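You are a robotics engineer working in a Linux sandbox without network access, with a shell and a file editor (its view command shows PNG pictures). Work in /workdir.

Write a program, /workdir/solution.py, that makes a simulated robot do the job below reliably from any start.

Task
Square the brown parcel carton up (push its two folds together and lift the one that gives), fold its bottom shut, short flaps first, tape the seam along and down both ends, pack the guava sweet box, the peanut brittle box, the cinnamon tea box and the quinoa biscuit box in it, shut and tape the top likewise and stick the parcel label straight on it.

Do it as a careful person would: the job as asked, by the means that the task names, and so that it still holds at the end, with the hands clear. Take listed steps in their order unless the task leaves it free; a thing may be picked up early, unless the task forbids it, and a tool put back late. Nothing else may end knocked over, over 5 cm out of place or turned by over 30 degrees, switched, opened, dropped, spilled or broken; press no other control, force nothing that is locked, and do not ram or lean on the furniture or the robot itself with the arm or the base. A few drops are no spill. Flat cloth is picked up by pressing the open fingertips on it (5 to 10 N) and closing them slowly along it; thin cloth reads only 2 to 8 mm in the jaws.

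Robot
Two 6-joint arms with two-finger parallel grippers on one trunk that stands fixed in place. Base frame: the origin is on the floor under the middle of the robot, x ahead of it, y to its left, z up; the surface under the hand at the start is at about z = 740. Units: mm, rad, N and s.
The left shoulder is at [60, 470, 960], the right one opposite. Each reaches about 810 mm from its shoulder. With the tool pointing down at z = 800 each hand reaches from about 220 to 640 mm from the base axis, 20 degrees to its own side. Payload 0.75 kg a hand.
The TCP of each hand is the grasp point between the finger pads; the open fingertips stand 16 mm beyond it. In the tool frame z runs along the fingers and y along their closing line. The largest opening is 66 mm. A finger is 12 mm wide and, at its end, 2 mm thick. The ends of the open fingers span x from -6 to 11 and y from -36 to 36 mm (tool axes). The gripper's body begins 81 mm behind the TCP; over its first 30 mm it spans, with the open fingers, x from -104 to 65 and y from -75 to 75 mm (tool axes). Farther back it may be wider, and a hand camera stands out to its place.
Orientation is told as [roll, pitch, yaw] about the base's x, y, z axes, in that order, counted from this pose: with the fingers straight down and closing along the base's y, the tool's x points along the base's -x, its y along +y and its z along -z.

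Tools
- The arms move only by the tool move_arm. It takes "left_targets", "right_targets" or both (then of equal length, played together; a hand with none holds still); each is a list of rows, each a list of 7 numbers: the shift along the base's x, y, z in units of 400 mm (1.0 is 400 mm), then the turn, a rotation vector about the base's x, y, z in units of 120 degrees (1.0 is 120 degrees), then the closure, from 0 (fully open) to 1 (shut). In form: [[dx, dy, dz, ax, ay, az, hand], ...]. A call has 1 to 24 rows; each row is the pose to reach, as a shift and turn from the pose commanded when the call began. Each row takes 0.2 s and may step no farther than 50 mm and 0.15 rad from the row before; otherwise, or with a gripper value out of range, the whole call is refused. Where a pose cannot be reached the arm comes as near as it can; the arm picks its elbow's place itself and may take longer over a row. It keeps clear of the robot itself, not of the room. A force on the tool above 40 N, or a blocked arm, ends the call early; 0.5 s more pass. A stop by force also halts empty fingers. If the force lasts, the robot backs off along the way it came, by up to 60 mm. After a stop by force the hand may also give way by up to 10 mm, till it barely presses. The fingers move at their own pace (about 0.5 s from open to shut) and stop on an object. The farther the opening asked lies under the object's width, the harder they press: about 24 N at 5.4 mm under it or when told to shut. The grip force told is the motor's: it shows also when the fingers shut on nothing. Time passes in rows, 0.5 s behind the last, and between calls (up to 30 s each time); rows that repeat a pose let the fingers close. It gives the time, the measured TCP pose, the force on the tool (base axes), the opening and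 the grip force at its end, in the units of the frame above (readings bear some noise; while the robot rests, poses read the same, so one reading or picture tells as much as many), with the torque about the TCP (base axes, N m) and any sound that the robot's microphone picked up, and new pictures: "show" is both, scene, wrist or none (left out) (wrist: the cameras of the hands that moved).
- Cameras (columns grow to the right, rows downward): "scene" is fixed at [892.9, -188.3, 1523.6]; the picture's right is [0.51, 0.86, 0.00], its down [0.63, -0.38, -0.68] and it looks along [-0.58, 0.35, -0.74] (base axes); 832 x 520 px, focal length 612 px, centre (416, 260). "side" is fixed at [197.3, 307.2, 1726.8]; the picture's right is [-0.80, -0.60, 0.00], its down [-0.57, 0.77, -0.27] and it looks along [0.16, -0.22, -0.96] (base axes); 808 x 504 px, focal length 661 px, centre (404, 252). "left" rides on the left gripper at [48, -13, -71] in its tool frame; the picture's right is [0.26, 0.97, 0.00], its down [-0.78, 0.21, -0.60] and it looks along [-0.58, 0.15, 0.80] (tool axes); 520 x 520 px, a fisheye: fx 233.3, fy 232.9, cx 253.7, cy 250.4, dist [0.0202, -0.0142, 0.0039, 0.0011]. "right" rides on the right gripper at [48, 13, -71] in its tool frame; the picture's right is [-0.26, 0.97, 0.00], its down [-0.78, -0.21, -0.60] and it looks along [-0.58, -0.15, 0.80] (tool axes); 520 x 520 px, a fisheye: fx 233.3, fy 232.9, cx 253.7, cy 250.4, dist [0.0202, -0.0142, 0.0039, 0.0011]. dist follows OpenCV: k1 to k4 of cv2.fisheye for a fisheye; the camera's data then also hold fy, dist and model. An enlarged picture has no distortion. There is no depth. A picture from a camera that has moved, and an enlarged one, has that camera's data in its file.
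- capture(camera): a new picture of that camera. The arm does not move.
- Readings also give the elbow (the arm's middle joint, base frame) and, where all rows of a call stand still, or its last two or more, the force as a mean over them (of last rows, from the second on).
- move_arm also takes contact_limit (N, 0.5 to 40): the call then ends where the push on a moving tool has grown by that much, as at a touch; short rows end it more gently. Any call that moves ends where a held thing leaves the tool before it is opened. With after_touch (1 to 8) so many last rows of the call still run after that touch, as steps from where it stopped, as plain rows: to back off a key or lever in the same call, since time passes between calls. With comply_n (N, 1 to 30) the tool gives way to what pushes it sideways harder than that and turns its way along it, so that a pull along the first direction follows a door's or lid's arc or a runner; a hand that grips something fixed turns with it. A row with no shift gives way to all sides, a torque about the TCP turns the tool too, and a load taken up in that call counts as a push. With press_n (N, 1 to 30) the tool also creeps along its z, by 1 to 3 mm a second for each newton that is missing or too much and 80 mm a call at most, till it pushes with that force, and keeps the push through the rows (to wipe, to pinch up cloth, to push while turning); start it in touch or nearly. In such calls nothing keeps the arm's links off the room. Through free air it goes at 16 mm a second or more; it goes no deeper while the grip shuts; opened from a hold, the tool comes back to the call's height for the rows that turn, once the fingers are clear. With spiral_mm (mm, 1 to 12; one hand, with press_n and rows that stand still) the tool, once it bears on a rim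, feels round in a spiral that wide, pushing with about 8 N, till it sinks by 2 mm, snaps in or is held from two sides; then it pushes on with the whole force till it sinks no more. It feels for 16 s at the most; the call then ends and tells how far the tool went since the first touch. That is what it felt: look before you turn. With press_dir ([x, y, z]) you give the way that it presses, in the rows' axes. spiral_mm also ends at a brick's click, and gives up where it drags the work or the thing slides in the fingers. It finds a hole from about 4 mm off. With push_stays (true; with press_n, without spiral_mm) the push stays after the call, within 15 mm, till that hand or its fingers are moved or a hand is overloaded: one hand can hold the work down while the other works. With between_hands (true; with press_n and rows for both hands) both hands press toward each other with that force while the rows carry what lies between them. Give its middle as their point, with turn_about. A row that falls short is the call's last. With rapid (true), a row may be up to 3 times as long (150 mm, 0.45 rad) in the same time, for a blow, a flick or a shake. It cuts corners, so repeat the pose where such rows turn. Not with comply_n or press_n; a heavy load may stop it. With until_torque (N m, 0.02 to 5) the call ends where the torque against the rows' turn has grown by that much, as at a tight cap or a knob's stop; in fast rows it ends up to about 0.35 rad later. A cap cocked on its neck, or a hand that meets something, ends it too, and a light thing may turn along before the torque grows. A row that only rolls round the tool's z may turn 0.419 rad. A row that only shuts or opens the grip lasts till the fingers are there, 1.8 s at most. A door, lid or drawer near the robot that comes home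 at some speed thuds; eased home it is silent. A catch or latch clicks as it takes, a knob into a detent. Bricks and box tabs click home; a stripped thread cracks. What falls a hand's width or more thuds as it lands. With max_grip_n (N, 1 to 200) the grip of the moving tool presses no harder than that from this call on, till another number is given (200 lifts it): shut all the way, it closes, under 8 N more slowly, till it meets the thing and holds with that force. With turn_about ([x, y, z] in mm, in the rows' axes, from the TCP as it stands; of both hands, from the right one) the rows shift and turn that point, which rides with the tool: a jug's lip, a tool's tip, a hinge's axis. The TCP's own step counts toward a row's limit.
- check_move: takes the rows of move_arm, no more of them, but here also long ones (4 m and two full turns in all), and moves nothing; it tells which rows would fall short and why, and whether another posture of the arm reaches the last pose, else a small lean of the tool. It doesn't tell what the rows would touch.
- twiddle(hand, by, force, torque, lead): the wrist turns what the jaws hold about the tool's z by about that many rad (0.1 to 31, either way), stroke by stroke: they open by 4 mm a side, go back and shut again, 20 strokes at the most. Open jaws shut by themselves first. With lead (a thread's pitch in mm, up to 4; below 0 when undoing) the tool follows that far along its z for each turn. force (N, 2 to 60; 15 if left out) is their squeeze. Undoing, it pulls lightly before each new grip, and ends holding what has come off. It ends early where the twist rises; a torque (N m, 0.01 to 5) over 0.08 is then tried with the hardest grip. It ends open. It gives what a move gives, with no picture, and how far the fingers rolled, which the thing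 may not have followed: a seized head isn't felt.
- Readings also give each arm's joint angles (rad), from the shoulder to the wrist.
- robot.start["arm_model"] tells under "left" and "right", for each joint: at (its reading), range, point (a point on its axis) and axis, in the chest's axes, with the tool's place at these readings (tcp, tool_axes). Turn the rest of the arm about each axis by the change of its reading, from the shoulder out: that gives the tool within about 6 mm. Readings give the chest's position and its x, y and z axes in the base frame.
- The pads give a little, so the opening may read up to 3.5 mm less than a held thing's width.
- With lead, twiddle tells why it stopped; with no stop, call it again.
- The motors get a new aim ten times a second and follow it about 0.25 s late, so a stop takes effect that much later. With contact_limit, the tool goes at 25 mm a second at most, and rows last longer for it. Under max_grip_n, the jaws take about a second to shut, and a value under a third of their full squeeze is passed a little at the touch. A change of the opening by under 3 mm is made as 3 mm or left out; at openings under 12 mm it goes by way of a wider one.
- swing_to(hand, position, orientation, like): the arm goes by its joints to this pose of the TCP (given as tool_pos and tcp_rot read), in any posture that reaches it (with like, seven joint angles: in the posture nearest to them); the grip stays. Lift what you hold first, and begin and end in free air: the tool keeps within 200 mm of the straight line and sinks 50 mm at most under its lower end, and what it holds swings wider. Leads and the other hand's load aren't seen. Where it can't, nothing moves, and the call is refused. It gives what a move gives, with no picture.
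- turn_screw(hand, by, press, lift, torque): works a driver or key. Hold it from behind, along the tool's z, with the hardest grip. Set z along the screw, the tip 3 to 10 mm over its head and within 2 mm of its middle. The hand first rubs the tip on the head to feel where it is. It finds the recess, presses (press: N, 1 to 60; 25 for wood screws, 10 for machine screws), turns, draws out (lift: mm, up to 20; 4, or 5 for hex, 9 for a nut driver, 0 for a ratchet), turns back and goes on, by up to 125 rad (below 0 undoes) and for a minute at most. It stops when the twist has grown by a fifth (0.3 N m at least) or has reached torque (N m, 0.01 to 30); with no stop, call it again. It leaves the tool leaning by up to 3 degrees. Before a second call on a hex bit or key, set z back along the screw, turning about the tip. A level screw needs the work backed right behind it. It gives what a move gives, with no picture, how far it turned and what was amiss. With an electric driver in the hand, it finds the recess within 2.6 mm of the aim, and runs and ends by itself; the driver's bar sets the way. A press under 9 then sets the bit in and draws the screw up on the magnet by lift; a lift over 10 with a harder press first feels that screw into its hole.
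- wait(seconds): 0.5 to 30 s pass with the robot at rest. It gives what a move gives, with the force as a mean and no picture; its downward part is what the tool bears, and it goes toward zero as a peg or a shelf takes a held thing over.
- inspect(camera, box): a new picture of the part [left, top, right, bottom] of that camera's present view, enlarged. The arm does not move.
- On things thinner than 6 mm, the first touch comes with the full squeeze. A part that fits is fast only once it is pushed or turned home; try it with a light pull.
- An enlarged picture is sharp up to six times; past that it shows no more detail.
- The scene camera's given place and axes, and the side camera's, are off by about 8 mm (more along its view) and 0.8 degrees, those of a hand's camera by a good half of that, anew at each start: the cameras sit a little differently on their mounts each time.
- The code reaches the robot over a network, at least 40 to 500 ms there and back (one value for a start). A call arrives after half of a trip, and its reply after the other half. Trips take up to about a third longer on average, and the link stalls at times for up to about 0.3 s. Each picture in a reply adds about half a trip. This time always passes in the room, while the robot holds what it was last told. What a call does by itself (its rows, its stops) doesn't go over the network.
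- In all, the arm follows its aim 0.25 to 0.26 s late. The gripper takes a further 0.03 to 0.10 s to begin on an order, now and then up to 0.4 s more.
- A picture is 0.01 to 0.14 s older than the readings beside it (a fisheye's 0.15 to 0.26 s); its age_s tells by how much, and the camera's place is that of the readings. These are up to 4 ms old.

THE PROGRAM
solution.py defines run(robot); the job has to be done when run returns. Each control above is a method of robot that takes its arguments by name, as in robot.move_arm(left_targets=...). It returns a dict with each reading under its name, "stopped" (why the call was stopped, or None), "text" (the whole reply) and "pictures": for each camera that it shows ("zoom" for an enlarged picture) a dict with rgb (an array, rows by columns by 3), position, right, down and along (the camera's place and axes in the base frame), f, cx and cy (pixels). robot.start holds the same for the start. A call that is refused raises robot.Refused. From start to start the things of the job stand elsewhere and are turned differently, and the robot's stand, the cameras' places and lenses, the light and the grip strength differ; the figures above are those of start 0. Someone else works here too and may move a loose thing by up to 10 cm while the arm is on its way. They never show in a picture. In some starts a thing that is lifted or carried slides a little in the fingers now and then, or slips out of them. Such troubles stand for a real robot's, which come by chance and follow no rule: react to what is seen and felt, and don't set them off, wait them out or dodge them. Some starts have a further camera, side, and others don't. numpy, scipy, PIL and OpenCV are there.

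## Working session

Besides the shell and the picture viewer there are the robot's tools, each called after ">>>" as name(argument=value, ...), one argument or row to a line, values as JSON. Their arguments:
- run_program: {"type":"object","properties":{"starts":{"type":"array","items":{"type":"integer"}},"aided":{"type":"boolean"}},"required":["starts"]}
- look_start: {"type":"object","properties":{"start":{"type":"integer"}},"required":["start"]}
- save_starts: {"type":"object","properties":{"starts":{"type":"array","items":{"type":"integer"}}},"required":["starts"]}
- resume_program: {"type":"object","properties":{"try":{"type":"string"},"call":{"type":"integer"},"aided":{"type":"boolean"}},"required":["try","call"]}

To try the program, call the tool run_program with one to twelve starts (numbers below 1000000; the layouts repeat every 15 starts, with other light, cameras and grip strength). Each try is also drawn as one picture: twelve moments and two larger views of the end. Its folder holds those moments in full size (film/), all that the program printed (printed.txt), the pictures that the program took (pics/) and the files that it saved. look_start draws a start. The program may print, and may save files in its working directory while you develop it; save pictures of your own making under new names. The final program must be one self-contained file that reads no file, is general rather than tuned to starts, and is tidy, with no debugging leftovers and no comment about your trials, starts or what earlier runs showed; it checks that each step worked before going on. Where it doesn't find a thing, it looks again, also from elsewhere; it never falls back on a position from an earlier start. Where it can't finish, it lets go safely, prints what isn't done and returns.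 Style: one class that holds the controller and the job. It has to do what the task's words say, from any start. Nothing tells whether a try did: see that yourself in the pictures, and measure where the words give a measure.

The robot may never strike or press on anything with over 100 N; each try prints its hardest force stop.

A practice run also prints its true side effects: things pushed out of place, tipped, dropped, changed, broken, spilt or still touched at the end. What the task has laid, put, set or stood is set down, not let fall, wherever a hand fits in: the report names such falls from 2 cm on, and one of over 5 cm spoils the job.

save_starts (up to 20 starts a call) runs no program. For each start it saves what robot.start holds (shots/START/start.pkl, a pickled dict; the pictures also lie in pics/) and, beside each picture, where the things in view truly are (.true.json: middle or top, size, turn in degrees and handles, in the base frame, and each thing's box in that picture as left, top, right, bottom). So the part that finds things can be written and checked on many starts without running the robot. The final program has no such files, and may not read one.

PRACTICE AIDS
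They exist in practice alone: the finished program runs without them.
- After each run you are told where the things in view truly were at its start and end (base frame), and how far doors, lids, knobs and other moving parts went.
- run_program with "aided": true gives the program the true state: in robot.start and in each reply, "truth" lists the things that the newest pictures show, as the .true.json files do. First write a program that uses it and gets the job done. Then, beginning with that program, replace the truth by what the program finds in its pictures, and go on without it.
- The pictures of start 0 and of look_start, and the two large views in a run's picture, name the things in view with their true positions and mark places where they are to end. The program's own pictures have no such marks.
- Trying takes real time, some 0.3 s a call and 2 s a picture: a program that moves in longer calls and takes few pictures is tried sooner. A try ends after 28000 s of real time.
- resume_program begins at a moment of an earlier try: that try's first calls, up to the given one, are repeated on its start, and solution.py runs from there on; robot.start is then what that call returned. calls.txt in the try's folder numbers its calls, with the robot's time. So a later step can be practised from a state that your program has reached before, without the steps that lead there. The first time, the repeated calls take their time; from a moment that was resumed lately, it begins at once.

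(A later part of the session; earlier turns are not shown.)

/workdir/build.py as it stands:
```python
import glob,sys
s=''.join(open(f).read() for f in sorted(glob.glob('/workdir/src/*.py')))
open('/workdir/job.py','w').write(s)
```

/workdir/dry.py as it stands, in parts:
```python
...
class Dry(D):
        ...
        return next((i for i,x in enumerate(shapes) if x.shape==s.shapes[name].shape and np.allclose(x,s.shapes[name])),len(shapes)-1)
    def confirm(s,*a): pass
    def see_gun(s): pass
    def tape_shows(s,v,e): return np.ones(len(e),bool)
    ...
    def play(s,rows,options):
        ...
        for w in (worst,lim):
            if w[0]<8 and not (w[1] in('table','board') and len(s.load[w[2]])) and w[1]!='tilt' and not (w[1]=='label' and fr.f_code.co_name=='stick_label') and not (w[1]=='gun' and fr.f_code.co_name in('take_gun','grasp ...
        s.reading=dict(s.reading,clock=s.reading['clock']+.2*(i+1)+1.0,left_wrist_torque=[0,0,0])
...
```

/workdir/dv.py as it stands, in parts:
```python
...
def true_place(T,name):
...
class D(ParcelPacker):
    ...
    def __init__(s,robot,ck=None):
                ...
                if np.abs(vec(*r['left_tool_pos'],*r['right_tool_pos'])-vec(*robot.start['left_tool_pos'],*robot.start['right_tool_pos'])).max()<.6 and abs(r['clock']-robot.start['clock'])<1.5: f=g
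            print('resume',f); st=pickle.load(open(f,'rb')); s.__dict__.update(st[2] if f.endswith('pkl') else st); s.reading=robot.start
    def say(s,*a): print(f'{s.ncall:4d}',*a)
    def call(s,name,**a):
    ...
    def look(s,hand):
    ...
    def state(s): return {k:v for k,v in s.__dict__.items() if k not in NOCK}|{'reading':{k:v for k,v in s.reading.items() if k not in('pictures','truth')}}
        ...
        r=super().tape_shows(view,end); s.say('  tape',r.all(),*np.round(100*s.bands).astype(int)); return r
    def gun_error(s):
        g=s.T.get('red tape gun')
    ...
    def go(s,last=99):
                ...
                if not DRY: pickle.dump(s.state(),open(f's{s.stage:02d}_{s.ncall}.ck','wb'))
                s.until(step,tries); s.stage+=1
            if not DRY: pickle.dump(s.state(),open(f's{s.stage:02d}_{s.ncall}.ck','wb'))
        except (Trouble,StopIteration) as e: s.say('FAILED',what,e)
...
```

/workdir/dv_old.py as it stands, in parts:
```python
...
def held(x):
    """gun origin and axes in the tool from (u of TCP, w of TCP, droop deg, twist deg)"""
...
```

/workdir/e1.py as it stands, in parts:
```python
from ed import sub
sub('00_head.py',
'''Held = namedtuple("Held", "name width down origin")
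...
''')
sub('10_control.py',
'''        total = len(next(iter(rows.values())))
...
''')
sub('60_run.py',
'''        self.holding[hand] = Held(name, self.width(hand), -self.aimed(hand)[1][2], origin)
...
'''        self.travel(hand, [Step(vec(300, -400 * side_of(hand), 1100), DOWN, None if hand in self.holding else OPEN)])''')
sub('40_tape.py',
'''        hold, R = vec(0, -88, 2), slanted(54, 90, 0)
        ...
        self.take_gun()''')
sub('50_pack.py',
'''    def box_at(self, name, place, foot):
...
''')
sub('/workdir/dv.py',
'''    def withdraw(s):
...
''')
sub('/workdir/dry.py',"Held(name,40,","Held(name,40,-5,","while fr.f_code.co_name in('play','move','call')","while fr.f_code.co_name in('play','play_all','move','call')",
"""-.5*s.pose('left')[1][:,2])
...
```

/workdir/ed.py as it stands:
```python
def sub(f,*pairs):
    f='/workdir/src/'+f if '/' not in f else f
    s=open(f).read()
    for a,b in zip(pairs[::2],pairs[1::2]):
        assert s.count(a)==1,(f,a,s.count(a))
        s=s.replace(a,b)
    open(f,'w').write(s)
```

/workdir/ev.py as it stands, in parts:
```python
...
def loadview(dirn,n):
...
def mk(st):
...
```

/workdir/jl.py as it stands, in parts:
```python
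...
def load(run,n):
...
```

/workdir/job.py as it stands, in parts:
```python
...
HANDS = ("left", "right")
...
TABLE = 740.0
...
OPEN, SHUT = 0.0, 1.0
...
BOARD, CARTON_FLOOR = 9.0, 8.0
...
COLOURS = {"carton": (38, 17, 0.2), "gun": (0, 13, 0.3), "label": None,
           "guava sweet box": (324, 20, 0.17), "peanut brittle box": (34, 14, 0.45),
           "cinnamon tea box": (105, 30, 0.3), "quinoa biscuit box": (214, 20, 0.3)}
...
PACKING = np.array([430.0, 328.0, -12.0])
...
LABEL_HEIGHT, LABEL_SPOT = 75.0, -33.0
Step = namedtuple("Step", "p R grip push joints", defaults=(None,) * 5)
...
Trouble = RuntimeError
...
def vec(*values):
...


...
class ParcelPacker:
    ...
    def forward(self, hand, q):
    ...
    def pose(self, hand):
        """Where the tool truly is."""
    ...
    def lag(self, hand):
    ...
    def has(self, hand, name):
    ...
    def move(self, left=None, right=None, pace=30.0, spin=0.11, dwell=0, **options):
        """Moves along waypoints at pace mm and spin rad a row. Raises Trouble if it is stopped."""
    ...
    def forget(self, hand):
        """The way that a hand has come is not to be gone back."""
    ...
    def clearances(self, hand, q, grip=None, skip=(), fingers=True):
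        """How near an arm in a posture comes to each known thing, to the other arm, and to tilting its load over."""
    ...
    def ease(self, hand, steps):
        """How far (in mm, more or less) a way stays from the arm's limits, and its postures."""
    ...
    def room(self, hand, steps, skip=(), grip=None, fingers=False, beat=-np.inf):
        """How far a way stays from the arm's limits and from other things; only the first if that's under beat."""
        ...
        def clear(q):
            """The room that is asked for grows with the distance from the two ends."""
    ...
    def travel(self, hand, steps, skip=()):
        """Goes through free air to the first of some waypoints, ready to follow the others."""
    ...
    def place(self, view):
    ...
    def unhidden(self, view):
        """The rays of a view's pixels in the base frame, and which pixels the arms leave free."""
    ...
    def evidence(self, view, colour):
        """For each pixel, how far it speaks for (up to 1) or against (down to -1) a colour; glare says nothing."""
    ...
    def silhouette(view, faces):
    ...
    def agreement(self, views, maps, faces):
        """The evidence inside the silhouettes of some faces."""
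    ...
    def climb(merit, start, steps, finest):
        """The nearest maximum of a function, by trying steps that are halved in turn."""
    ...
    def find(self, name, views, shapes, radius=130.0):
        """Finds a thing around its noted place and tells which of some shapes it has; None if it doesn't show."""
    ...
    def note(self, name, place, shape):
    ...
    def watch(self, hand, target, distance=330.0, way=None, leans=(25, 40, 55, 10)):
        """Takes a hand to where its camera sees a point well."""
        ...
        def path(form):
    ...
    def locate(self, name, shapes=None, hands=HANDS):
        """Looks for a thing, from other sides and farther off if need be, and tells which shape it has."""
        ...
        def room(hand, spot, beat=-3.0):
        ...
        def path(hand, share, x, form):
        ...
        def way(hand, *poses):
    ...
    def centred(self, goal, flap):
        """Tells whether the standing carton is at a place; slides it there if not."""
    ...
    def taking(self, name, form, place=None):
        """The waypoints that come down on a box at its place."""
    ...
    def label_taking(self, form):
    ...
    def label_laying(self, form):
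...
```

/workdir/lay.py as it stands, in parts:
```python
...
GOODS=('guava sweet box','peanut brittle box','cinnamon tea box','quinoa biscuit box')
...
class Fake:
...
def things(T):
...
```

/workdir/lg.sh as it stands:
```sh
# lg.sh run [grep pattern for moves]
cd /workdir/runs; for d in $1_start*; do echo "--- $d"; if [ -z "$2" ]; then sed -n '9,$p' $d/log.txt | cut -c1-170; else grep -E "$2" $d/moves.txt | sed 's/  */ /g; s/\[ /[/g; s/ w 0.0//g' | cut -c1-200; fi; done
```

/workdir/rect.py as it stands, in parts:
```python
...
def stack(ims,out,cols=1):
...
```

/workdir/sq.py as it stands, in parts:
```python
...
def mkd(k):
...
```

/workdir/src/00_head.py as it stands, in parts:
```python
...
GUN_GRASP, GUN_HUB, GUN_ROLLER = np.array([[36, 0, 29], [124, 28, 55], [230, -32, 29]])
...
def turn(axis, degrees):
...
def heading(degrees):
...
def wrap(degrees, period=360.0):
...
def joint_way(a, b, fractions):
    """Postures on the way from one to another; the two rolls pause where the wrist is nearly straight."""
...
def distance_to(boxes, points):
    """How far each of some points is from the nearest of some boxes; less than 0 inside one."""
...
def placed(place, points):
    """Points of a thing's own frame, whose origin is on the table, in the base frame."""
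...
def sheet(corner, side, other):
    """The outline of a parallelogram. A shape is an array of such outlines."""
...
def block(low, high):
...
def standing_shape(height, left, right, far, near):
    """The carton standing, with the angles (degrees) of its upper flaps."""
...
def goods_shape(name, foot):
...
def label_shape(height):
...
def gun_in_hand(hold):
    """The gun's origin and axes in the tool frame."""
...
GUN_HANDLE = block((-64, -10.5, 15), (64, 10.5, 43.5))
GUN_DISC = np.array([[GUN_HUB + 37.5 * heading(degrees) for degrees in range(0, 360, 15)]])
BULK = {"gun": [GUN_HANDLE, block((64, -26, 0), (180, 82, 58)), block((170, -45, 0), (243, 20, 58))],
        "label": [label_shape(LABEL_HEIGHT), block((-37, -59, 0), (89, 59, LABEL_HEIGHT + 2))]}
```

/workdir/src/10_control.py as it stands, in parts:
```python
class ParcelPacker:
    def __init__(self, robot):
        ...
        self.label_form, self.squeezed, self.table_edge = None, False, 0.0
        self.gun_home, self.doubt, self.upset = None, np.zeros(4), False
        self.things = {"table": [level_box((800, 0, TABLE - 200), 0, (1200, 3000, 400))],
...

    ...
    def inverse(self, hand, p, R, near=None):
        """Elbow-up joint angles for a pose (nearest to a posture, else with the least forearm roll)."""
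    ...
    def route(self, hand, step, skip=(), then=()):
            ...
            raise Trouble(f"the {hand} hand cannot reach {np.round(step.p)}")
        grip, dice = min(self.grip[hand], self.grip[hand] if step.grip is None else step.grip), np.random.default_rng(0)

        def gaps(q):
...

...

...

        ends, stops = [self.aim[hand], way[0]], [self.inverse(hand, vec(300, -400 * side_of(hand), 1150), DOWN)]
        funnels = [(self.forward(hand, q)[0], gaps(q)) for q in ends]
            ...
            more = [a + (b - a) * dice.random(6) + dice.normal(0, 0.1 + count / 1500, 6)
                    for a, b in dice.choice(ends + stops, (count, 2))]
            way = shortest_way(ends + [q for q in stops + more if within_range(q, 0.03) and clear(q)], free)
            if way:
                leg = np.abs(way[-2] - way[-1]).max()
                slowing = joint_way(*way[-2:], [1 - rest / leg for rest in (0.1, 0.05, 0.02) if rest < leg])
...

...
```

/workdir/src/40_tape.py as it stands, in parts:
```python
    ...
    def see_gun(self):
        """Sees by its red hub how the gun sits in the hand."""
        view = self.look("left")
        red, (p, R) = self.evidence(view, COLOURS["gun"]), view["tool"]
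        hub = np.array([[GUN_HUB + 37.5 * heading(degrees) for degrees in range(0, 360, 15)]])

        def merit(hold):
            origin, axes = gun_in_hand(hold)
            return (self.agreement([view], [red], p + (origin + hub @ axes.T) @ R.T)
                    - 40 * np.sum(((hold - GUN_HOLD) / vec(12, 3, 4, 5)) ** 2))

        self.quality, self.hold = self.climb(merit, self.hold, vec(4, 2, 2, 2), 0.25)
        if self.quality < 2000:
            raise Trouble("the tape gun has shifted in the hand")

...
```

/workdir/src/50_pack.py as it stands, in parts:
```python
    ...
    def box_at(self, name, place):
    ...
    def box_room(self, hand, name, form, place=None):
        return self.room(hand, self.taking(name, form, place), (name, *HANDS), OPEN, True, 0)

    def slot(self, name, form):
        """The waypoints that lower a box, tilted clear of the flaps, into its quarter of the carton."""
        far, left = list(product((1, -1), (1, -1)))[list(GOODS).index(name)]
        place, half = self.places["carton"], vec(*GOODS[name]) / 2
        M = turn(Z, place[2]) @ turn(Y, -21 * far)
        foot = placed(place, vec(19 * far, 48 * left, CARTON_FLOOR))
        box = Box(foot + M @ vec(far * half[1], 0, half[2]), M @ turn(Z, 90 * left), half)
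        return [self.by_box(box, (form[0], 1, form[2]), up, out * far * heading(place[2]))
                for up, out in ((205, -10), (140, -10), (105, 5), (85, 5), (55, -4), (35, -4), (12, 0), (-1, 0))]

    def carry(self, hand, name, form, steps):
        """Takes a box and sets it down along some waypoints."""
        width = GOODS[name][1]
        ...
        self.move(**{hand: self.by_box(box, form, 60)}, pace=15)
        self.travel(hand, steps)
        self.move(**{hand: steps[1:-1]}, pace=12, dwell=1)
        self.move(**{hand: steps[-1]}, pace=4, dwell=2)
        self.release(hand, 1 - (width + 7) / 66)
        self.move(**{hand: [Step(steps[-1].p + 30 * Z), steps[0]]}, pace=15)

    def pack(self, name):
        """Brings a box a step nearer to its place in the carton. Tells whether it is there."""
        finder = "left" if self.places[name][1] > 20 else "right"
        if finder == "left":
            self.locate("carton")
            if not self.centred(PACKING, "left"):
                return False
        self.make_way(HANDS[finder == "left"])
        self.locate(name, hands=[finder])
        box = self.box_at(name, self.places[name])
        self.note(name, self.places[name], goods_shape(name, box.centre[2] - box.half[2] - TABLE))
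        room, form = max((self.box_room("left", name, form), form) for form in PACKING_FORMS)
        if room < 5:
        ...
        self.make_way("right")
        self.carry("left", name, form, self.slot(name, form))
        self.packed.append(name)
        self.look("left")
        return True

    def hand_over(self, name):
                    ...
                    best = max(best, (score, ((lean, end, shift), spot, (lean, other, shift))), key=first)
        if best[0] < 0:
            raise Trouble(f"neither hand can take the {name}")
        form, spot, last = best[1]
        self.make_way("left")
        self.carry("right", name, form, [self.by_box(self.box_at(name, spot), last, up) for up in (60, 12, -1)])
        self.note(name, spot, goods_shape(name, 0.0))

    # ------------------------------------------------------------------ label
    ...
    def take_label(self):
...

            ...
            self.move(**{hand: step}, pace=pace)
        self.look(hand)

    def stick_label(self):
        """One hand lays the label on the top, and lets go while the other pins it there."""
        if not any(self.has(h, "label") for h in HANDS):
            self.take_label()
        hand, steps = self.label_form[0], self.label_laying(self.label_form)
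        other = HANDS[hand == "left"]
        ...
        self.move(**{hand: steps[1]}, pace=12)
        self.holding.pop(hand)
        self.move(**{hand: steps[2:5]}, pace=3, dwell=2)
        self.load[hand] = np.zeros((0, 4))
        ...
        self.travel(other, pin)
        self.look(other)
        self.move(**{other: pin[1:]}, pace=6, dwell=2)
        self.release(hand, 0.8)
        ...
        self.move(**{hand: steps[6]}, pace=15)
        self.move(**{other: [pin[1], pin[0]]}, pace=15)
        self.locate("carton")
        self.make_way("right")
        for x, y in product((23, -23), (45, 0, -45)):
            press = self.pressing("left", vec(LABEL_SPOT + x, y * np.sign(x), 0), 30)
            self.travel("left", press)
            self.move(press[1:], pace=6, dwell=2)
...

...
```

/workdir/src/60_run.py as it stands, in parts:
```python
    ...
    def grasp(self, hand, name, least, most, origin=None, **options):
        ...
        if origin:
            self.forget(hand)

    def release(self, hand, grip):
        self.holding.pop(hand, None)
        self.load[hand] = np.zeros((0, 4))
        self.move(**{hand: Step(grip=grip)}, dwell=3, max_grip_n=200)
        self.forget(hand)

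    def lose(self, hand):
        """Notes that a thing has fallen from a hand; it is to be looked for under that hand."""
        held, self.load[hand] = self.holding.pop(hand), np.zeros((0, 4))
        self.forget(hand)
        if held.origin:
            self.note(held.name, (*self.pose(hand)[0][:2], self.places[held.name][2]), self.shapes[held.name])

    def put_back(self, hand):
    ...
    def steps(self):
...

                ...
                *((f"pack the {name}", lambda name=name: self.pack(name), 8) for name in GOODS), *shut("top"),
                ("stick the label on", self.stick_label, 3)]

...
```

```bash
cd /workdir; cat > t43.py <<'EOF'
from ev import *
import re
for dn in sorted(glob.glob('runs/07[0-9]_start*')):
    if not os.path.exists(dn+'/log.txt'): continue
    for l in open(dn+'/log.txt'):
        m=re.match(r' *(\d+) == (12) ',l)
        if not m or not os.path.exists(f'{dn}/view{int(m[1]):04d}.pkl'): continue
        v,st,T=loadview(dn,int(m[1])); d=mk(st); v=d.place(v); i=int(m[2])-11; name=list(GOODS)[i]; o=''
        for j in range(i,4):
            far,left=list(product((1,-1),(1,-1)))[j]; c=d.places['carton']
            p=vec(*placed(c,vec(43*far,48*left,0))[:2],c[2]+90); F=placed(p,goods_shape(name,CARTON_FLOOR)); mask=(d.silhouette(v,F)>0)&d.unhidden(v)[1]
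            hsv=cv2.cvtColor((v['rgb']/d.tint['left']).astype(np.float32),cv2.COLOR_RGB2HSV)[mask]
            o+=f' | {np.round(np.median(hsv,0)*vec(1,100,1))} %.2f'%(d.evidence(v,(12,13,.55))[mask]>0).mean() if mask.sum() else '-'
        for col in ((12,13,.55),(16,10,.55)):
            COLOURS[name]=col; d.note(name,(*placed(c,vec(43,-48,0))[:2],c[2]+90),goods_shape(name,CARTON_FLOOR)); r=d.find(name,[v],[d.shapes[name]]); o+=f' {r} q%.2f s%.2f {(d.places[name]-true_place(T,name))[:2]}'%(d.quality,d.share)
        print(dn[5:],o)
EOF
python3 t43.py
```

```text
075_start17  | [ 20.  82. 163.] 0.67 | [28. 56. 96.] 0.00 | [27. 65. 83.] 0.02 0 q0.84 s0.78 [0.1 1.6] 0 q0.83 s0.79 [-0.1  1.9]
075_start22  | [ 20.  80. 188.] 0.76 | [ 28.  57. 132.] 0.00 | [27. 69. 89.] 0.03 0 q0.85 s0.79 [-1.3 -1. ] 0 q0.85 s0.80 [-1.3 -0.5]
075_start23  | [ 18.  87. 108.] 0.71 | [24. 72. 53.] 0.65 | [24. 83. 43.] 0.64 0 q0.81 s0.84 [-1.4 -0.8] 0 q0.81 s0.85 [-0.2 -1.3]
075_start25  | [ 18.  70. 201.] 0.59 | [ 29.  51. 141.] 0.00 | [ 28.  61. 112.] 0.00 0 q0.46 s0.77 [38.  -4.7] 0 q0.48 s0.84 [39.3 -4.4]
075_start26  | [ 22.  77. 194.] 0.52 | [ 27.  59. 103.] 0.00 | [26. 69. 81.] 0.01 None q0.37 s0.83 [ 6.5 -3.8] None q0.34 s0.86 [ 6.5 -3.8]
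075_start27  | [ 17.  86. 115.] 0.75 | [25. 64. 61.] 0.44 | [26. 68. 61.] 0.22 0 q0.84 s0.85 [-0.4 -0.8] 0 q0.85 s0.85 [-0.9 -1.3]
```

```bash
cd /workdir; cat > t43.py <<'EOF'
from ev import *
import re
for dn in sorted(glob.glob('runs/07[0-9]_start*')):
    if not os.path.exists(dn+'/log.txt'): continue
    o=''
    for l in open(dn+'/log.txt'):
        m=re.match(r' *(\d+) == (1[1-4]) ',l)
        if not m or not os.path.exists(f'{dn}/view{int(m[1]):04d}.pkl'): continue
        v,st,T=loadview(dn,int(m[1])); d=mk(st); v=d.place(v); i=int(m[2])-11; name=list(GOODS)[i]; o+=' | '+name[:4]; c=d.places['carton']
        def tone(F):
            rgb=v['rgb'][(d.silhouette(v,F)>0)&d.unhidden(v)[1]]+5.0
            return np.median(rgb/rgb.sum(1,keepdims=True),0)
        card=tone(placed(c,block((-79,-114,0),(79,114,103))))
        for j in range(i,4):
            far,left=list(product((1,-1),(1,-1)))[j]
            p=vec(*placed(c,vec(43*far,48*left,0))[:2],c[2]+90)
            o+=' %.0f'%(100*np.linalg.norm(tone(placed(p,goods_shape(name,CARTON_FLOOR))[-1:])-card))
    if o: print(dn[5:],o)
EOF
python3 t43.py 2>&1 | grep -v -i warn
```

```text
075_start17  | guav 14 2 1 3 | pean 11 3 1
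075_start22  | guav 14 1 1 2 | pean 12 2 3 | cinn 30 5 | quin 37
075_start23  | guav 15 1 1 9 | pean 14 4 7 | cinn 35 9 | quin 43
075_start25  | guav 15 1 1 3 | pean 6 4 1 | cinn 29 3 | quin 38
075_start26  | guav 15 3 1 3 | pean 8 2 3 | cinn 31 6 | quin 44
075_start27  | guav 13 2 1 4 | pean 16 5 2 | cinn 32 6 | quin 40
```

```bash
cd /workdir; for k in 22 23 25 26 27; do n=$(grep -E "conf label" runs/075_start$k/log.txt | tail -1 | awk '{print $1}'); ls runs/075_start$k/view*.pkl | awk -v n=$n '{m=substr($0,length($0)-7,4)+0; if(m>n) print}' | sed -n '1p;$p' ; done > /tmp/f.txt; python3 - <<'EOF'
import pickle,cv2,numpy as np
fs=open('/tmp/f.txt').read().split(); print(fs)
ims=[cv2.resize(cv2.imdecode(pickle.load(open(f,'rb'))[1],1),(330,330)) for f in fs]
cv2.imwrite('/workdir/v/m.png',np.vstack([np.hstack(ims[i::2]) for i in (0,1)]))
EOF
```

```text
['runs/075_start22/view0726.pkl', 'runs/075_start22/view0767.pkl', 'runs/075_start23/view0795.pkl', 'runs/075_start23/view0836.pkl', 'runs/075_start25/view0624.pkl', 'runs/075_start25/view0666.pkl', 'runs/075_start26/view0607.pkl', 'runs/075_start26/view0650.pkl', 'runs/075_start27/view0680.pkl', 'runs/075_start27/view0722.pkl']
```

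View /workdir/v/m.png

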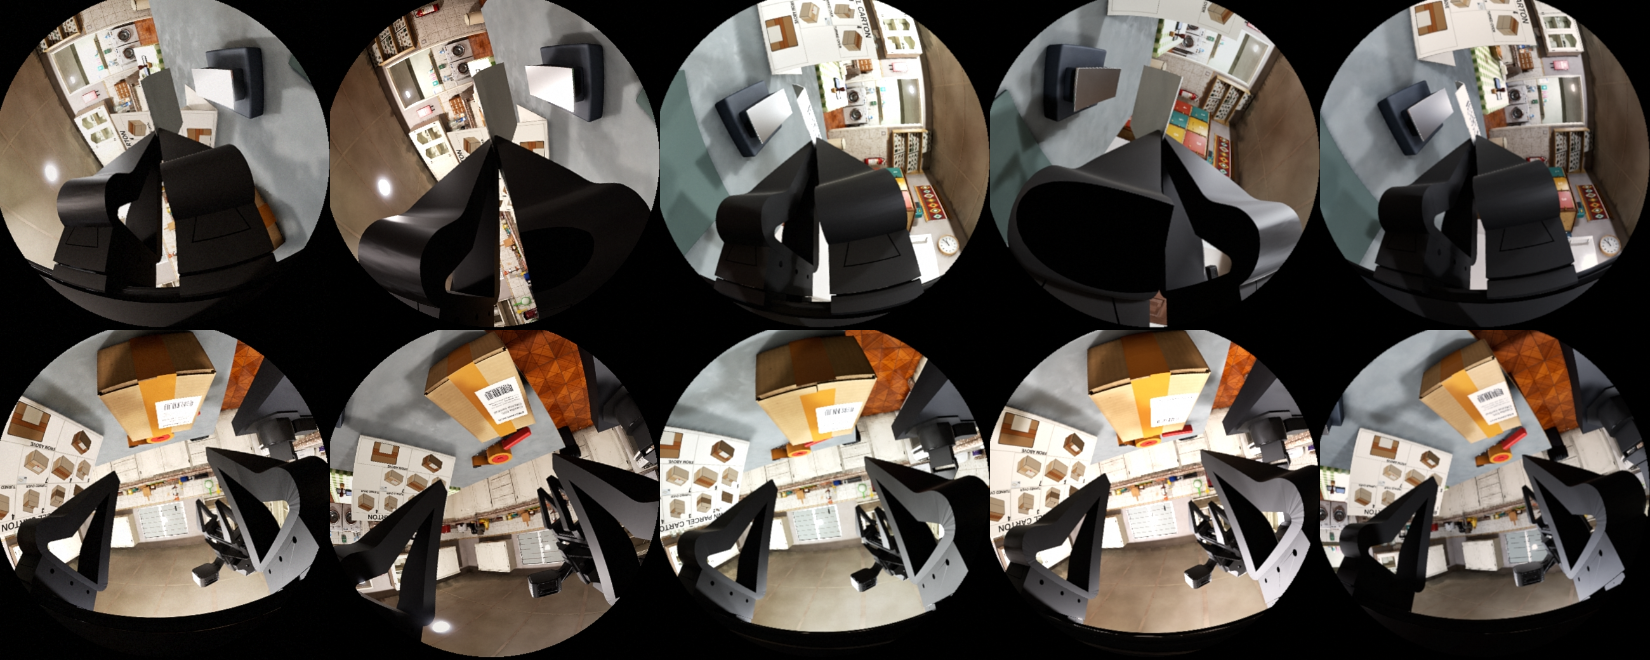

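```bash
cd /workdir; cat > /tmp/e3.py <<'EOF'
import sys; sys.path.insert(0,'/workdir')
from ed import sub
sub('50_pack.py','''turn(Y, -21 * far)''','''turn(Y, -24 * far)''',
'''((205, -10), (140, -10), (105, 5), (85, 5), (55, -4), (35, -4), (12, 0), (-1, 0))]''','''((205, -10), (140, -10), (108, 5), (85, 5), (55, -6), (22, -6), (10, -1), (-1, 0))]''',
'''        self.move(**{hand: steps[1:-1]}, pace=12, dwell=1)
''','''        self.move(**{hand: steps[1:-1]}, pace=12, dwell=1)
        if self.lag(hand)[2] > 9:
            raise Trouble(f"the {name} has come down on something")
''',
'''        self.move(**{hand: [Step(steps[-1].p + 30 * Z), steps[0]]}, pace=15)
''','''        self.note(name, goal, goods_shape(name, CARTON_FLOOR * (hand == "left")))
        self.move(**{hand: [Step(steps[-1].p + 30 * Z), steps[0]]}, pace=15)

    def over_carton(self, name):
        return distance_to(self.things["carton"], placed(self.places[name], 50 * Z)) < 20

    def shows_inside(self, name):
        """Tells whether a box lies in the carton. If its colour doesn't show at its place there, it is looked for."""
        view = self.look("left")

        def tone(faces):
            rgb = view["rgb"][(self.silhouette(view, faces) > 0) & self.unhidden(view)[1]] + 5.0
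            return np.median(rgb / rgb.sum(1, keepdims=True), 0) if len(rgb) else np.full(3, np.nan)

        top, card = placed(self.places[name], self.shapes[name][-1:]), placed(self.places["carton"], self.shapes["carton"][:6])
        self.contrast = np.linalg.norm(tone(top) - tone(card))
        if not self.contrast > 0.04:
            with suppress(Trouble):
                self.locate(name, hands=["left"])
        return self.over_carton(name)
''','''    def carry(self, hand, name, form, steps):
        """Takes a box and sets it down along some waypoints."""''','''    def carry(self, hand, name, form, goal, steps):
        """Takes a box and sets it down at a place, along some waypoints."""''',
'''        """The waypoints that lower a box, tilted clear of the flaps, into its quarter of the carton."""''','''        """A box's place in its quarter of the carton, and the waypoints that lower it there, tilted clear of the flaps."""''',
'''        return [self.by_box(box, (form[0], 1, form[2]), up, out * far * heading(place[2]))
                for up, out in''','''        return vec(*(foot + far * half[1] * heading(place[2]))[:2], place[2] + 90), [
            self.by_box(box, (form[0], 1, form[2]), up, out * far * heading(place[2]))
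            for up, out in''',
'''        finder = "left" if self.places[name][1] > 20 else "right"
        if finder == "left":
            self.locate("carton")
            if not self.centred(PACKING, "left"):
                return False
''','''        if self.over_carton(name) and self.shows_inside(name):
            self.packed.append(self.things.pop(name))
            return True
        self.locate("carton")
        if not self.centred(PACKING, "left"):
            return False
        finder = "left" if self.places[name][1] > 20 else "right"
''','''        self.carry("left", name, form, self.slot(name, form))
        self.packed.append(name)
        self.look("left")
        return True
''','''        self.carry("left", name, form, *self.slot(name, form))
        return False
''','''        self.carry("right", name, form, [self.by_box(self.box_at(name, spot), last, up) for up in (60, 12, -1)])
        self.note(name, spot, goods_shape(name, 0.0))
''','''        self.carry("right", name, form, spot, [self.by_box(self.box_at(name, spot), last, up) for up in (60, 12, -1)])
''',
'''        self.locate("carton")
        self.make_way("left")
        self.locate("label"''','''        if self.holding:
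            return True
        self.locate("carton")
        self.make_way("left")
        self.locate("label"''',
'''        self.look(hand)

    def stick_label(self):
        """One hand lays the label on the top, and lets go while the other pins it there."""
        if not any(self.has(h, "label") for h in HANDS):
            self.take_label()
''','''        self.forget(hand)
        view, edges = self.look(hand), np.array([sheet(vec(-50, y, LABEL_HEIGHT), 50 * X, 8 * Y) for y in (-35, 27)])
        white = self.evidence(view, COLOURS["label"])[self.silhouette(view, placed(self.places["label"], edges)) > 0]
        self.contrast = np.sum(white > 0) / (len(white) + 1)
        if self.contrast > 0.7:
            self.release(hand, 0.55)
        return bool(self.holding)

    def lay_label(self):
        """One hand lays the label on the top, and lets go while the other pins it there."""
''','''        self.travel(hand, steps)
        self.look(hand)
''','''        self.travel(hand, steps)
''','''        self.holding.pop(hand)
''','''        self.holding.pop(hand, None)
''','''        self.look(other)
''','','''        self.move(**{other: [pin[1], pin[0]]}, pace=15)
''','''        self.move(**{other: [pin[1], pin[0]]}, pace=15)
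        return True

    def press_label(self):
        """Presses the label down all over. Tells whether it lies straight on the top."""
''','''        self.locate("carton")
        return True

    def pressing''','''        self.locate("carton")
        spot = vec(*placed(self.places["carton"], LABEL_SPOT * X)[:2], self.places["carton"][2] + 90)
        self.watch("left", placed(spot, self.rim * Z), 230, leans=(10, 25))
        place, _, sharpness = self.refine([self.look("left")], [label_shape(self.rim + 1)], spot)
        self.contrast = sharpness, place - spot
        return sharpness > 0.45 and abs(place[2] - spot[2]) < 10

    def pressing''')
sub('60_run.py','''("stick the label on", self.stick_label, 3)]''','''("take the label", self.take_label, 3), ("lay it on the top", self.lay_label, 1),
                ("stick it on straight", self.press_label, 2)]''',
'''        """Notes that a thing has fallen from a hand; it is to be looked for under that hand."""
        held, self.load[hand] = self.holding.pop(hand), np.zeros((0, 4))
        self.forget(hand)
        if held.origin:
            self.note(held.name, (*self.pose(hand)[0][:2], self.places[held.name][2]), self.shapes[held.name])
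''','''        """Notes that a thing has fallen from a hand; it is to be looked for under that hand, which rises clear."""
        held, self.load[hand], p = self.holding.pop(hand), np.zeros((0, 4)), self.pose(hand)[0]
        if held.origin:
            self.note(held.name, (*p[:2], self.places[held.name][2]), self.shapes[held.name])
            with suppress(Trouble):
                self.move(**{hand: Step(vec(*p[:2], max(p[2], TABLE + 210)), push=0 * Z)}, pace=20)
        self.forget(hand)
''')
sub('/workdir/dv.py','''    def gun_error(s):''','''    def shows_inside(s,name):
        r=super().shows_inside(name); t=true_place(s.T,name); s.say('  inside',name[:6],r,'%.2f'%s.contrast,None if t is None else s.places[name]-t); return r
    def take_label(s):
        s.contrast=None; r=super().take_label(); s.say('  label',s.label_form,r,s.contrast); return r
    def press_label(s):
        r=super().press_label(); t=true_place(s.T,'label'); c=true_place(s.T,'carton')
        s.say('  pressed',r,s.contrast,None if t is None or c is None else (turn(Z,-c[2])@(t-c)*vec(1,1,0)+wrap(t[2]-c[2]-90,180)*Z)); return r
    def gun_error(s):''',
'''                s.until(step,tries); s.stage+=1
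''','''                try: s.until(step,tries)
                except Trouble as e:
                    if step!=s.gun_back: raise
                    s.say('FAILED (goes on)',what,e)
                s.stage+=1
''',"s.reading=robot.start\n","s.reading=robot.start; s.upset=False\n")
sub('/workdir/dry.py','''    def confirm(s,*a): pass
''','''    def confirm(s,name,*a): return s.places[name]
    def shows_inside(s,name): return True
    def evidence(s,*a): return np.zeros((4,4))
    def silhouette(s,*a): return np.zeros((4,4))
    def refine(s,v,sh,place): return place,0,1
''',"fr.f_code.co_name=='stick_label'","'label' in fr.f_code.co_name")
EOF
python3 /tmp/e3.py && python3 build.py; cat > t46.py <<'EOF'
from ev import *
import re
R=[]
for dn in sorted(glob.glob('runs/075_start*')):
    ns=[int(l.split()[0]) for l in open(dn+'/log.txt') if re.match(r' *\d+ +hold',l)]
    for n in ns[:6]:
        v,st,T=loadview(dn,n); d=mk(st); v=d.place(v); g=T.get('red tape gun')
        if not g: continue
        red=d.evidence(v,COLOURS['gun']); free=v['free']; v['free']=np.linalg.norm(np.stack(np.meshgrid(np.arange(520),np.arange(520)),-1)-v['centre'],axis=-1)<1.1*v['focal'][0]; red2=d.evidence(v,COLOURS['gun']); v['free']=free
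        R.append((dn[14:],n,{k:x for k,x in v.items() if k!='rays'},red.astype(np.float16),red2.astype(np.float16),g))
pickle.dump(R,open('/tmp/holds.pkl','wb')); print(len(R))
EOF
python3 t46.py; (bash dryall.sh > /tmp/dry_out.txt 2>&1 &)
```

```text
54
```

```bash
cd /workdir; cat > t47.py <<'EOF'
from ev import *
R=pickle.load(open('/tmp/holds.pkl','rb')); d=ParcelPacker(lay.Fake(0))
def err(v,hold,g):
    p,M=v['tool']; o,a=gun_in_hand(hold); c,h=((M@a).T@(vec(*t)-p-M@o)-m for t,m in((g['centre'],vec(86.5,17,29)),(g['handles'][0],vec(0,0,29))))
    return np.r_[c[0],(c+(c-h)*143.5/86.5)[1:]]
def fit(v,red,shape,sig,w=40):
    p,M=v['tool']
    def merit(hold):
        o,a=gun_in_hand(hold)
        return d.agreement([v],[red],p+(o+shape@a.T)@M.T)-w*np.sum(((hold-GUN_HOLD)/sig)**2)
    return d.climb(merit,GUN_HOLD,vec(4,2,2,2),.25)
both=np.vstack([GUN_DISC,GUN_HANDLE]); E=[]
for k,n,v,red,red2,g in R[::2]:
    red=red.astype(np.float32); red2=red2.astype(np.float32); o=''; e=[]
    for r,sh,sig in((red,GUN_DISC,vec(12,3,4,5)),(red2,both,vec(12,3,4,5)),(red2,both,vec(12,5,10,5)),(np.where(red2>0,red2,np.minimum(red,0)),both,vec(12,5,10,5))):
        q,h=fit(v,r,sh,sig); e.append(err(v,h,g)); o+=f' | {h[2]:.0f} {np.round(e[-1]).astype(int)}'
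    E.append(e); print(k,n,o,'%.0f'%q)
E=np.array(E); print(E.mean(0),E.std(0))
EOF
python3 t47.py
```

```text
15 224  | 54 [-1  1  1] | 54 [0 0 0] | 54 [0 0 0] | 54 [0 1 2] 22501
15 244  | 54 [-1  4  2] | 54 [1 2 1] | 54 [1 2 1] | 54 [1 3 1] 18736
15 289  | 58 [2 6 3] | 58 [1 4 2] | 58 [1 4 2] | 58 [1 6 2] 17899
16 221  | 48 [3 4 3] | 48 [0 1 2] | 48 [1 1 2] | 49 [4 6 3] 24548
16 241  | 48 [2 7 2] | 48 [2 5 3] | 48 [2 5 3] | 48 [3 7 3] 17396
16 287  | 48 [8 5 5] | 45 [2 1 4] | 45 [2 1 4] | 46 [2 3 4] 22718
17 199  | 52 [-2 -1 31] | 43 [0 2 4] | 43 [0 2 4] | 43 [1 4 5] 32242
17 219  | 51 [ 4  4 18] | 44 [0 2 0] | 44 [0 2 0] | 48 [ 2 11 10] 25316
17 266  | 49 [ 3  0 22] | 45 [ 1  0 12] | 45 [ 1  0 12] | 44 [1 4 9] 29507
22 199  | 54 [-2  3  5] | 54 [-2  2  4] | 54 [-2  2  4] | 54 [-2  5  5] 27453
22 219  | 53 [-3  1 -1] | 53 [-4  2  0] | 53 [-4  2  0] | 54 [-3  3  1] 22839
22 286  | 55 [-1  4  2] | 56 [-2  1  5] | 56 [-2  1  5] | 55 [-3  1  4] 27161
23 198  | 56 [-1  2  3] | 55 [-2  0  2] | 55 [-2  0  2] | 55 [-2  1  2] 19373
23 218  | 55 [0 2 3] | 55 [-2  2  4] | 55 [-3  1  4] | 55 [-2  3  4] 13473
23 265  | 55 [0 4 1] | 55 [-3  1  2] | 55 [-4  1  2] | 55 [-3  3  2] 18094
25 197  | 51 [4 3 4] | 51 [4 3 4] | 51 [4 3 4] | 51 [3 4 4] 25850
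25 217  | 52 [2 5 3] | 51 [0 3 2] | 50 [0 3 0] | 51 [1 5 2] 18775
25 566  | 51 [4 3 4] | 51 [4 3 4] | 51 [4 3 4] | 51 [4 4 4] 23823
26 200  | 48 [1 3 3] | 47 [1 2 0] | 47 [1 3 0] | 48 [0 5 4] 29511
26 220  | 49 [3 3 3] | 47 [0 2 0] | 46 [ 1  2 -3] | 47 [0 4 1] 22367
26 549  | 48 [5 3 5] | 46 [0 3 2] | 46 [-1  1  2] | 47 [1 4 3] 29140
27 198  | 56 [-1  4  4] | 55 [-3  3  3] | 55 [-4  2  4] | 56 [-1  5  4] 18078
27 218  | 56 [2 2 5] | 55 [0 5 4] | 55 [0 5 4] | 55 [0 5 4] 12719
27 265  | 57 [1 4 5] | 56 [-2  1  4] | 56 [-2  1  4] | 56 [-1  2  4] 16654
29 184  | 56 [1 5 5] | 57 [3 1 6] | 57 [3 1 6] | 57 [3 5 6] 27432
29 204  | 55 [0 4 3] | 56 [0 3 3] | 56 [0 3 3] | 56 [2 6 4] 22120
29 251  | 56 [1 5 5] | 56 [1 4 4] | 55 [0 3 4] | 56 [0 4 5] 23898
[[ 1.2  3.4  5.6]
 [-0.1  2.2  3. ]
 [-0.1  2.   2.8]
 [ 0.4  4.2  3.7]] [[2.4 1.7 6.8]
 [2.  1.3 2.3]
 [2.1 1.2 2.6]
 [2.1 2.  2. ]]
```

```bash
cd /workdir; cat > /tmp/e4.py <<'EOF'
import sys; sys.path.insert(0,'/workdir')
from ed import sub
sub('40_tape.py','''        """Sees by its red hub how the gun sits in the hand."""
        view = self.look("left")
''','''        """Sees by its red hub and handle how the gun sits in the hand."""
        view = {**self.look("left"), "arms": []}
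''','''        hub = np.array([[GUN_HUB + 37.5 * heading(degrees) for degrees in range(0, 360, 15)]])
''','','''(origin + hub @ axes.T)''','''(origin + GUN_RED @ axes.T)''','self.quality < 2000','self.quality < 6000')
sub('00_head.py','''GUN_DISC = np.array([[GUN_HUB + 37.5 * heading(degrees) for degrees in range(0, 360, 15)]])
''','''GUN_RED = np.vstack([GUN_HANDLE, [[GUN_HUB + 37.5 * heading(degrees) for degrees in range(0, 360, 15)]]])
''')
EOF
sleep 420; cat /tmp/dry_out.txt
```

```text
0  491 TROUBLE the left hand finds no free way to [393. 306. 937.] [('lay_label', 1615), ('travel', 674), ('route', 667)]
2  276 TROUBLE neither hand can take the cinnamon tea box [('<lambda>', 1740), ('pack', 1538), ('hand_over', 1557)]
 0:22 1:24 2:13 3:24 4:24 5:24 6:24 7:24 8:24 9:24 10:24 11:24 12:24 13:24 14:24
background left put_back 1682  min -37 in  9
background left take_gun 1355  min -37 in  9
background left travel 674  min -37 in  9
lim left grasp 23  min 6 in  5
quinoa biscuit box right slide min 8 in  5
reach left carry 1490  min 3 in  5 9
reach left carry 1495  min 3 in  5 9
reach left stand_up 1144  min 6 in  1 4 5
reach left travel 674  min 3 in  5 9
reach right carry 1490  min 8 in  10
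reach right carry 1495  min 8 in  10
reach right travel 674  min 8 in  10
right left tape_right 1446  min 4 in  1 2 3 4 5 6 7 8 9 10 11 12 13 14
table left both 1085  min 4 in  1 2 3 4 5 6 7 8 9 10 11 12 13 14
```

```bash
cd /workdir; sed -n 1446p job.py; python3 /tmp/e4.py; cat sq.py; sed -n '/--- start 0/,/--- start 1/p' /tmp/dry.txt | tail -12 | cut -c1-200
```

```text
            self.move(self.roll(y, z, -24, 8, -Y), pace=3, dwell=1)
from dry import *
def mkd(k):
    f=(glob.glob(f'/workdir/runs/054_start{k}/views.pkl')+glob.glob(f'/workdir/runs/011_start{k}/views.pkl'))[0]
    R=lay.Fake(k); R.Refused=KeyError; d=Dry(R); d.T0=pickle.load(open(f,'rb'))[4]; d.rng=np.random.default_rng(k)
    with contextlib.redirect_stdout(io.StringIO()): d.go(1)
    return d
if __name__=='__main__':
  for k in range(15):
    d=mkd(k)
    print(k,'carton',d.places['carton'],'gun',d.places['gun'],'board',d.places['board'],'label',d.places['label'], 'goods ymax', max(placed(d.places[n],d.shapes[n])[...,1].max() for n in GOODS).round())
 169    near 8 right left tape_right 1446
 218    near 7 lim left travel 674
 457    near 8 right left tape_right 1446
 458    near 4 right left tape_right 1446
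 459    near 4 right left tape_right 1446
 460    near 5 right left tape_right 1446
 461    near 8 right left tape_right 1446
 491   label ('left', -15, 1) True 0.0
 491 TROUBLE the left hand finds no free way to [393. 306. 937.] [('lay_label', 1615), ('travel', 674), ('route', 667)]
 491 FAILED lay it on the top 
 491 END stage 22 t=1517
--- start 1
```

```bash
cd /workdir; python3 build.py; cat > t48.py <<'EOF'
from sq import *
import sys
def to(k,stage):
    d=mkd(k)
    with contextlib.redirect_stdout(io.StringIO()): d.go(stage)
    pickle.dump(d.state(),open(f'/tmp/dry{k}_{stage}.pkl','wb')); return d
if __name__=='__main__':
    with Pool(2) as p: p.starmap(lambda_ if 0 else to,[(0,22),(2,13)]) if 0 else None
    to(int(sys.argv[1]),int(sys.argv[2]))
EOF
(OMP_NUM_THREADS=1 python3 t48.py 0 22 & OMP_NUM_THREADS=1 python3 t48.py 2 13; wait); cat > t49.py <<'EOF'
from sq import *
d=mkd(0); d.__dict__.update(pickle.load(open('/tmp/dry0_22.pkl','rb')))
h=d.label_form[0]; st=d.label_laying(d.label_form); m,way=d.ease(h,st); print(m,np.round(100*d.aim[h]),np.round(100*way[0]))
for q in (d.aim[h],way[0]): print({k:round(v) for k,v in d.clearances(h,q).items()})
for q in joint_way(d.aim[h],way[0],np.linspace(0,1,11)): print(np.round(100*q),d.forward(h,q)[0],min((round(v),k) for k,v in d.clearances(h,q).items()))
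d=mkd(2); d.__dict__.update(pickle.load(open('/tmp/dry2_13.pkl','rb'))); name='cinnamon tea box'; print(d.places)
L=sorted(((d.room('right',d.taking(name,f),(name,*HANDS),OPEN,True),f) for f in product((0,15,-15,28,-28),(1,-1),(0,16,-16,22,-22))),reverse=True)[:8]
for r,f in L:
    w=d.ease('right',d.taking(name,f)); print(round(r,1),f,round(w[0]),sorted((round(v),k) for k,v in d.clearances('right',w[1][-1],OPEN,(name,*HANDS)).items())[:3])
EOF
python3 t49.py
```

```text
40.0 [ 111.   63.  163.  119.  -77. -234.] [ -2.  52. 179. 104. 174. 236.]
{'table': 124, 'stand': 132, 'background': 125, 'carton': 109, 'label': 47, 'board': 122, 'gun': 340, 'shoulder': 310, 'tilt': 120, 'right': 306}
{'table': 132, 'stand': 157, 'background': 161, 'carton': 27, 'label': 208, 'board': 249, 'gun': 163, 'shoulder': 198, 'tilt': 120, 'right': 589}
[ 111.   63.  163.  119.  -77. -234.] [445.   -8.9 929.2] (47, 'label')
[  99.   61.  164.  117.  -52. -178.] [470.7   7.4 899.7] (-11, 'label')
[  88.   60.  166.  115.  -27. -123.] [486.8  29.1 874. ] (-46, 'label')
[  77.   59.  168.  115.   -2. -114.] [493.8  55.2 853.9] (-46, 'label')
[ 66.  58. 169. 114.  24. -99.] [492.7  83.8 841.7] (-85, 'tilt')
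[ 54.  57. 171. 113.  49. -43.] [484.8 115.  837.5] (-161, 'tilt')
[ 43.  56. 173. 111.  74.  13.] [471.5 148.4 841.8] (-172, 'tilt')
[ 32.  55. 174. 109.  99.  69.] [454.3 183.9 854.7] (-112, 'tilt')
[ 21.  54. 176. 108. 124. 124.] [434.7 221.8 875.6] (-33, 'carton')
[  9.  53. 178. 106. 149. 180.] [413.9 262.4 903.6] (-16, 'carton')
[ -2.  52. 179. 104. 174. 236.] [392.8 306.3 937.2] (27, 'carton')
{'carton': array([430., 328., -12.]), 'gun': array([362.8, 558.5,   1. ]), 'label': array([536., -27.,  -1.]), 'guava sweet box': array([483. , 365.8,  78. ]), 'peanut brittle box': array([460.6, 272.4,  78. ]), 'cinnamon tea box': array([439., -47.,  89.]), 'quinoa biscuit box': array([ 438., -159.,   89.]), 'board': array([ 395.5, -103. ,   89. ])}
-0.7 (-28, -1, -22) 40 [(-1, 'label'), (17, 'board'), (23, 'quinoa biscuit box')]
-1.6 (28, 1, 22) 40 [(-2, 'label'), (20, 'board'), (29, 'quinoa biscuit box')]
-3.1 (-28, -1, -16) 40 [(-3, 'label'), (17, 'board'), (23, 'quinoa biscuit box')]
-3.3 (28, 1, 16) 40 [(-3, 'label'), (20, 'board'), (29, 'table')]
-3.4 (-15, -1, -16) 40 [(-3, 'label'), (18, 'board'), (27, 'table')]
-3.4 (15, 1, 22) 40 [(-3, 'label'), (20, 'board'), (29, 'table')]
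-3.4 (-15, -1, -22) 40 [(-3, 'label'), (18, 'board'), (27, 'table')]
-6.0 (15, 1, 16) 40 [(-6, 'label'), (20, 'board'), (29, 'table')]
```

```bash
cd /workdir; cat > /tmp/e5.py <<'EOF'
import sys; sys.path.insert(0,'/workdir')
from ed import sub
sub('50_pack.py','''        if best[0] < 0:
''','''        if best[0] < -4:
''','OPEN, True, 0)','OPEN, True, -4)')
sub('10_control.py','''        grip, dice = min(self.grip[hand], self.grip[hand] if step.grip is None else step.grip), np.random.default_rng(0)
''','''        grip, dice = min(self.grip[hand], self.grip[hand] if step.grip is None else step.grip), self.dice
''','''self.gun_home, self.doubt, self.upset = None, np.zeros(4), False''','''self.gun_home, self.doubt, self.upset, self.dice = None, np.zeros(4), False, np.random.default_rng(0)''',
'''        ends, stops = [self.aim''','''        def upright(q):
            """A posture near to one in which the load hangs as it should."""
            p, R = self.forward(hand, q)
            righting = Rotation.align_vectors([-Z], [R @ self.holding[hand].down])[0].as_matrix()
            return self.inverse(hand, p + 150 * dice.random() * Z, righting @ R, q)

        ends, stops = [self.aim''',
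'''                    for a, b in dice.choice(ends + stops, (count, 2))]
''','''                    for a, b in dice.choice(ends + stops, (count, 2))]
            if hand in self.holding:
                more[::2] = map(upright, more[::2])
''')
EOF
python3 /tmp/e5.py; python3 build.py; python3 -c "import scipy; print(scipy.__version__)"; cat > t49.py <<'EOF'
from sq import *
d=mkd(0); d.__dict__.update(pickle.load(open('/tmp/dry0_22.pkl','rb')))
h=d.label_form[0]; st=d.label_laying(d.label_form)
for i in range(8):
    d.dice=np.random.default_rng(i); t=time.time()
    try: r=d.route(h,st[0],(),st[1:]); print(len(r),'%.1f'%(time.time()-t),np.array([d.forward(h,s.joints)[0] for s in r[:-4:2]]).round().tolist())
    except Trouble as e: print(e,time.time()-t)
EOF
OMP_NUM_THREADS=1 python3 t49.py
```

```text
1.16.1
the left hand finds no free way to [393. 306. 937.] 7.569303750991821
the left hand finds no free way to [393. 306. 937.] 8.373977899551392
8 2.2 [[151.0, 96.0, 1172.0], [292.0, 345.0, 1032.0]]
10 2.5 [[445.0, -9.0, 989.0], [475.0, 88.0, 1072.0], [285.0, 359.0, 1137.0]]
10 2.2 [[490.0, 58.0, 1198.0], [279.0, 165.0, 1079.0], [393.0, 306.0, 1047.0]]
the left hand finds no free way to [393. 306. 937.] 8.906532764434814
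the left hand finds no free way to [393. 306. 937.] 8.198177576065063
the left hand finds no free way to [393. 306. 937.] 7.665846109390259
```

```bash
cd /workdir; cat > t49.py <<'EOF'
from sq import *
def f(k):
    d=mkd(k); d.rim=UPRIGHT; d.note('carton',STATION,standing_shape(UPRIGHT,90,90,90,90)); [d.things.pop(n) for n in GOODS]
    def r0(form): return min(20, d.ease(form[0], d.label_laying(form))[0], d.room(form[0], d.label_taking(form), ("label", *HANDS), 0.55)) - 0.3 * abs(form[1])
    def r1(form): return min(20, d.ease(form[0], d.label_taking(form)+d.label_laying(form))[0], d.room(form[0], d.label_taking(form), ("label", *HANDS), 0.55)) - 0.3 * abs(form[1])
    F=list(product(HANDS, range(-30, 31, 5), (1, -1)))
    return f'{k} {d.places["label"]} '+' | '.join('%s %.0f'%(x,r(x)) for r in (r0,r1) for x in [max(F,key=r)])
print('\n'.join(Pool(2).map(f,range(15))))
EOF
OMP_NUM_THREADS=1 python3 t49.py
```

```text
0 [548. -21.  -6.] ('left', -15, 1) 16 | ('left', -5, -1) 14
1 [562.   5. -12.] ('left', 0, 1) 12 | ('left', 0, 1) 12
2 [536. -27.  -1.] ('left', 0, -1) 12 | ('left', 0, -1) 12
3 [618. -75. -27.] ('left', -10, 1) 17 | ('left', -10, 1) 17
4 [576.   3.   8.] ('right', 0, -1) 12 | ('right', 0, -1) 12
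5 [544.  32.  13.] ('left', 0, -1) 12 | ('left', 0, -1) 12
6 [529. -78.   0.] ('right', 0, 1) 20 | ('right', 0, 1) 20
7 [526. -71.   9.] ('right', 0, 1) 12 | ('right', 0, 1) 12
8 [646. -82.   2.] ('right', 0, 1) 12 | ('right', 0, 1) 12
9 [584. -68.   0.] ('right', 0, 1) 12 | ('right', 0, 1) 12
10 [624. -91.  16.] ('right', 0, 1) 12 | ('right', 0, -1) 12
11 [533. -31. -20.] ('left', -5, 1) 18 | ('left', -5, 1) 18
12 [650. -76.  15.] ('right', 0, 1) 12 | ('right', 0, -1) 12
13 [ 593. -101.    6.] ('right', 0, 1) 20 | ('right', 0, 1) 20
14 [597. -66.  23.] ('right', 0, -1) 12 | ('right', 0, -1) 12
```

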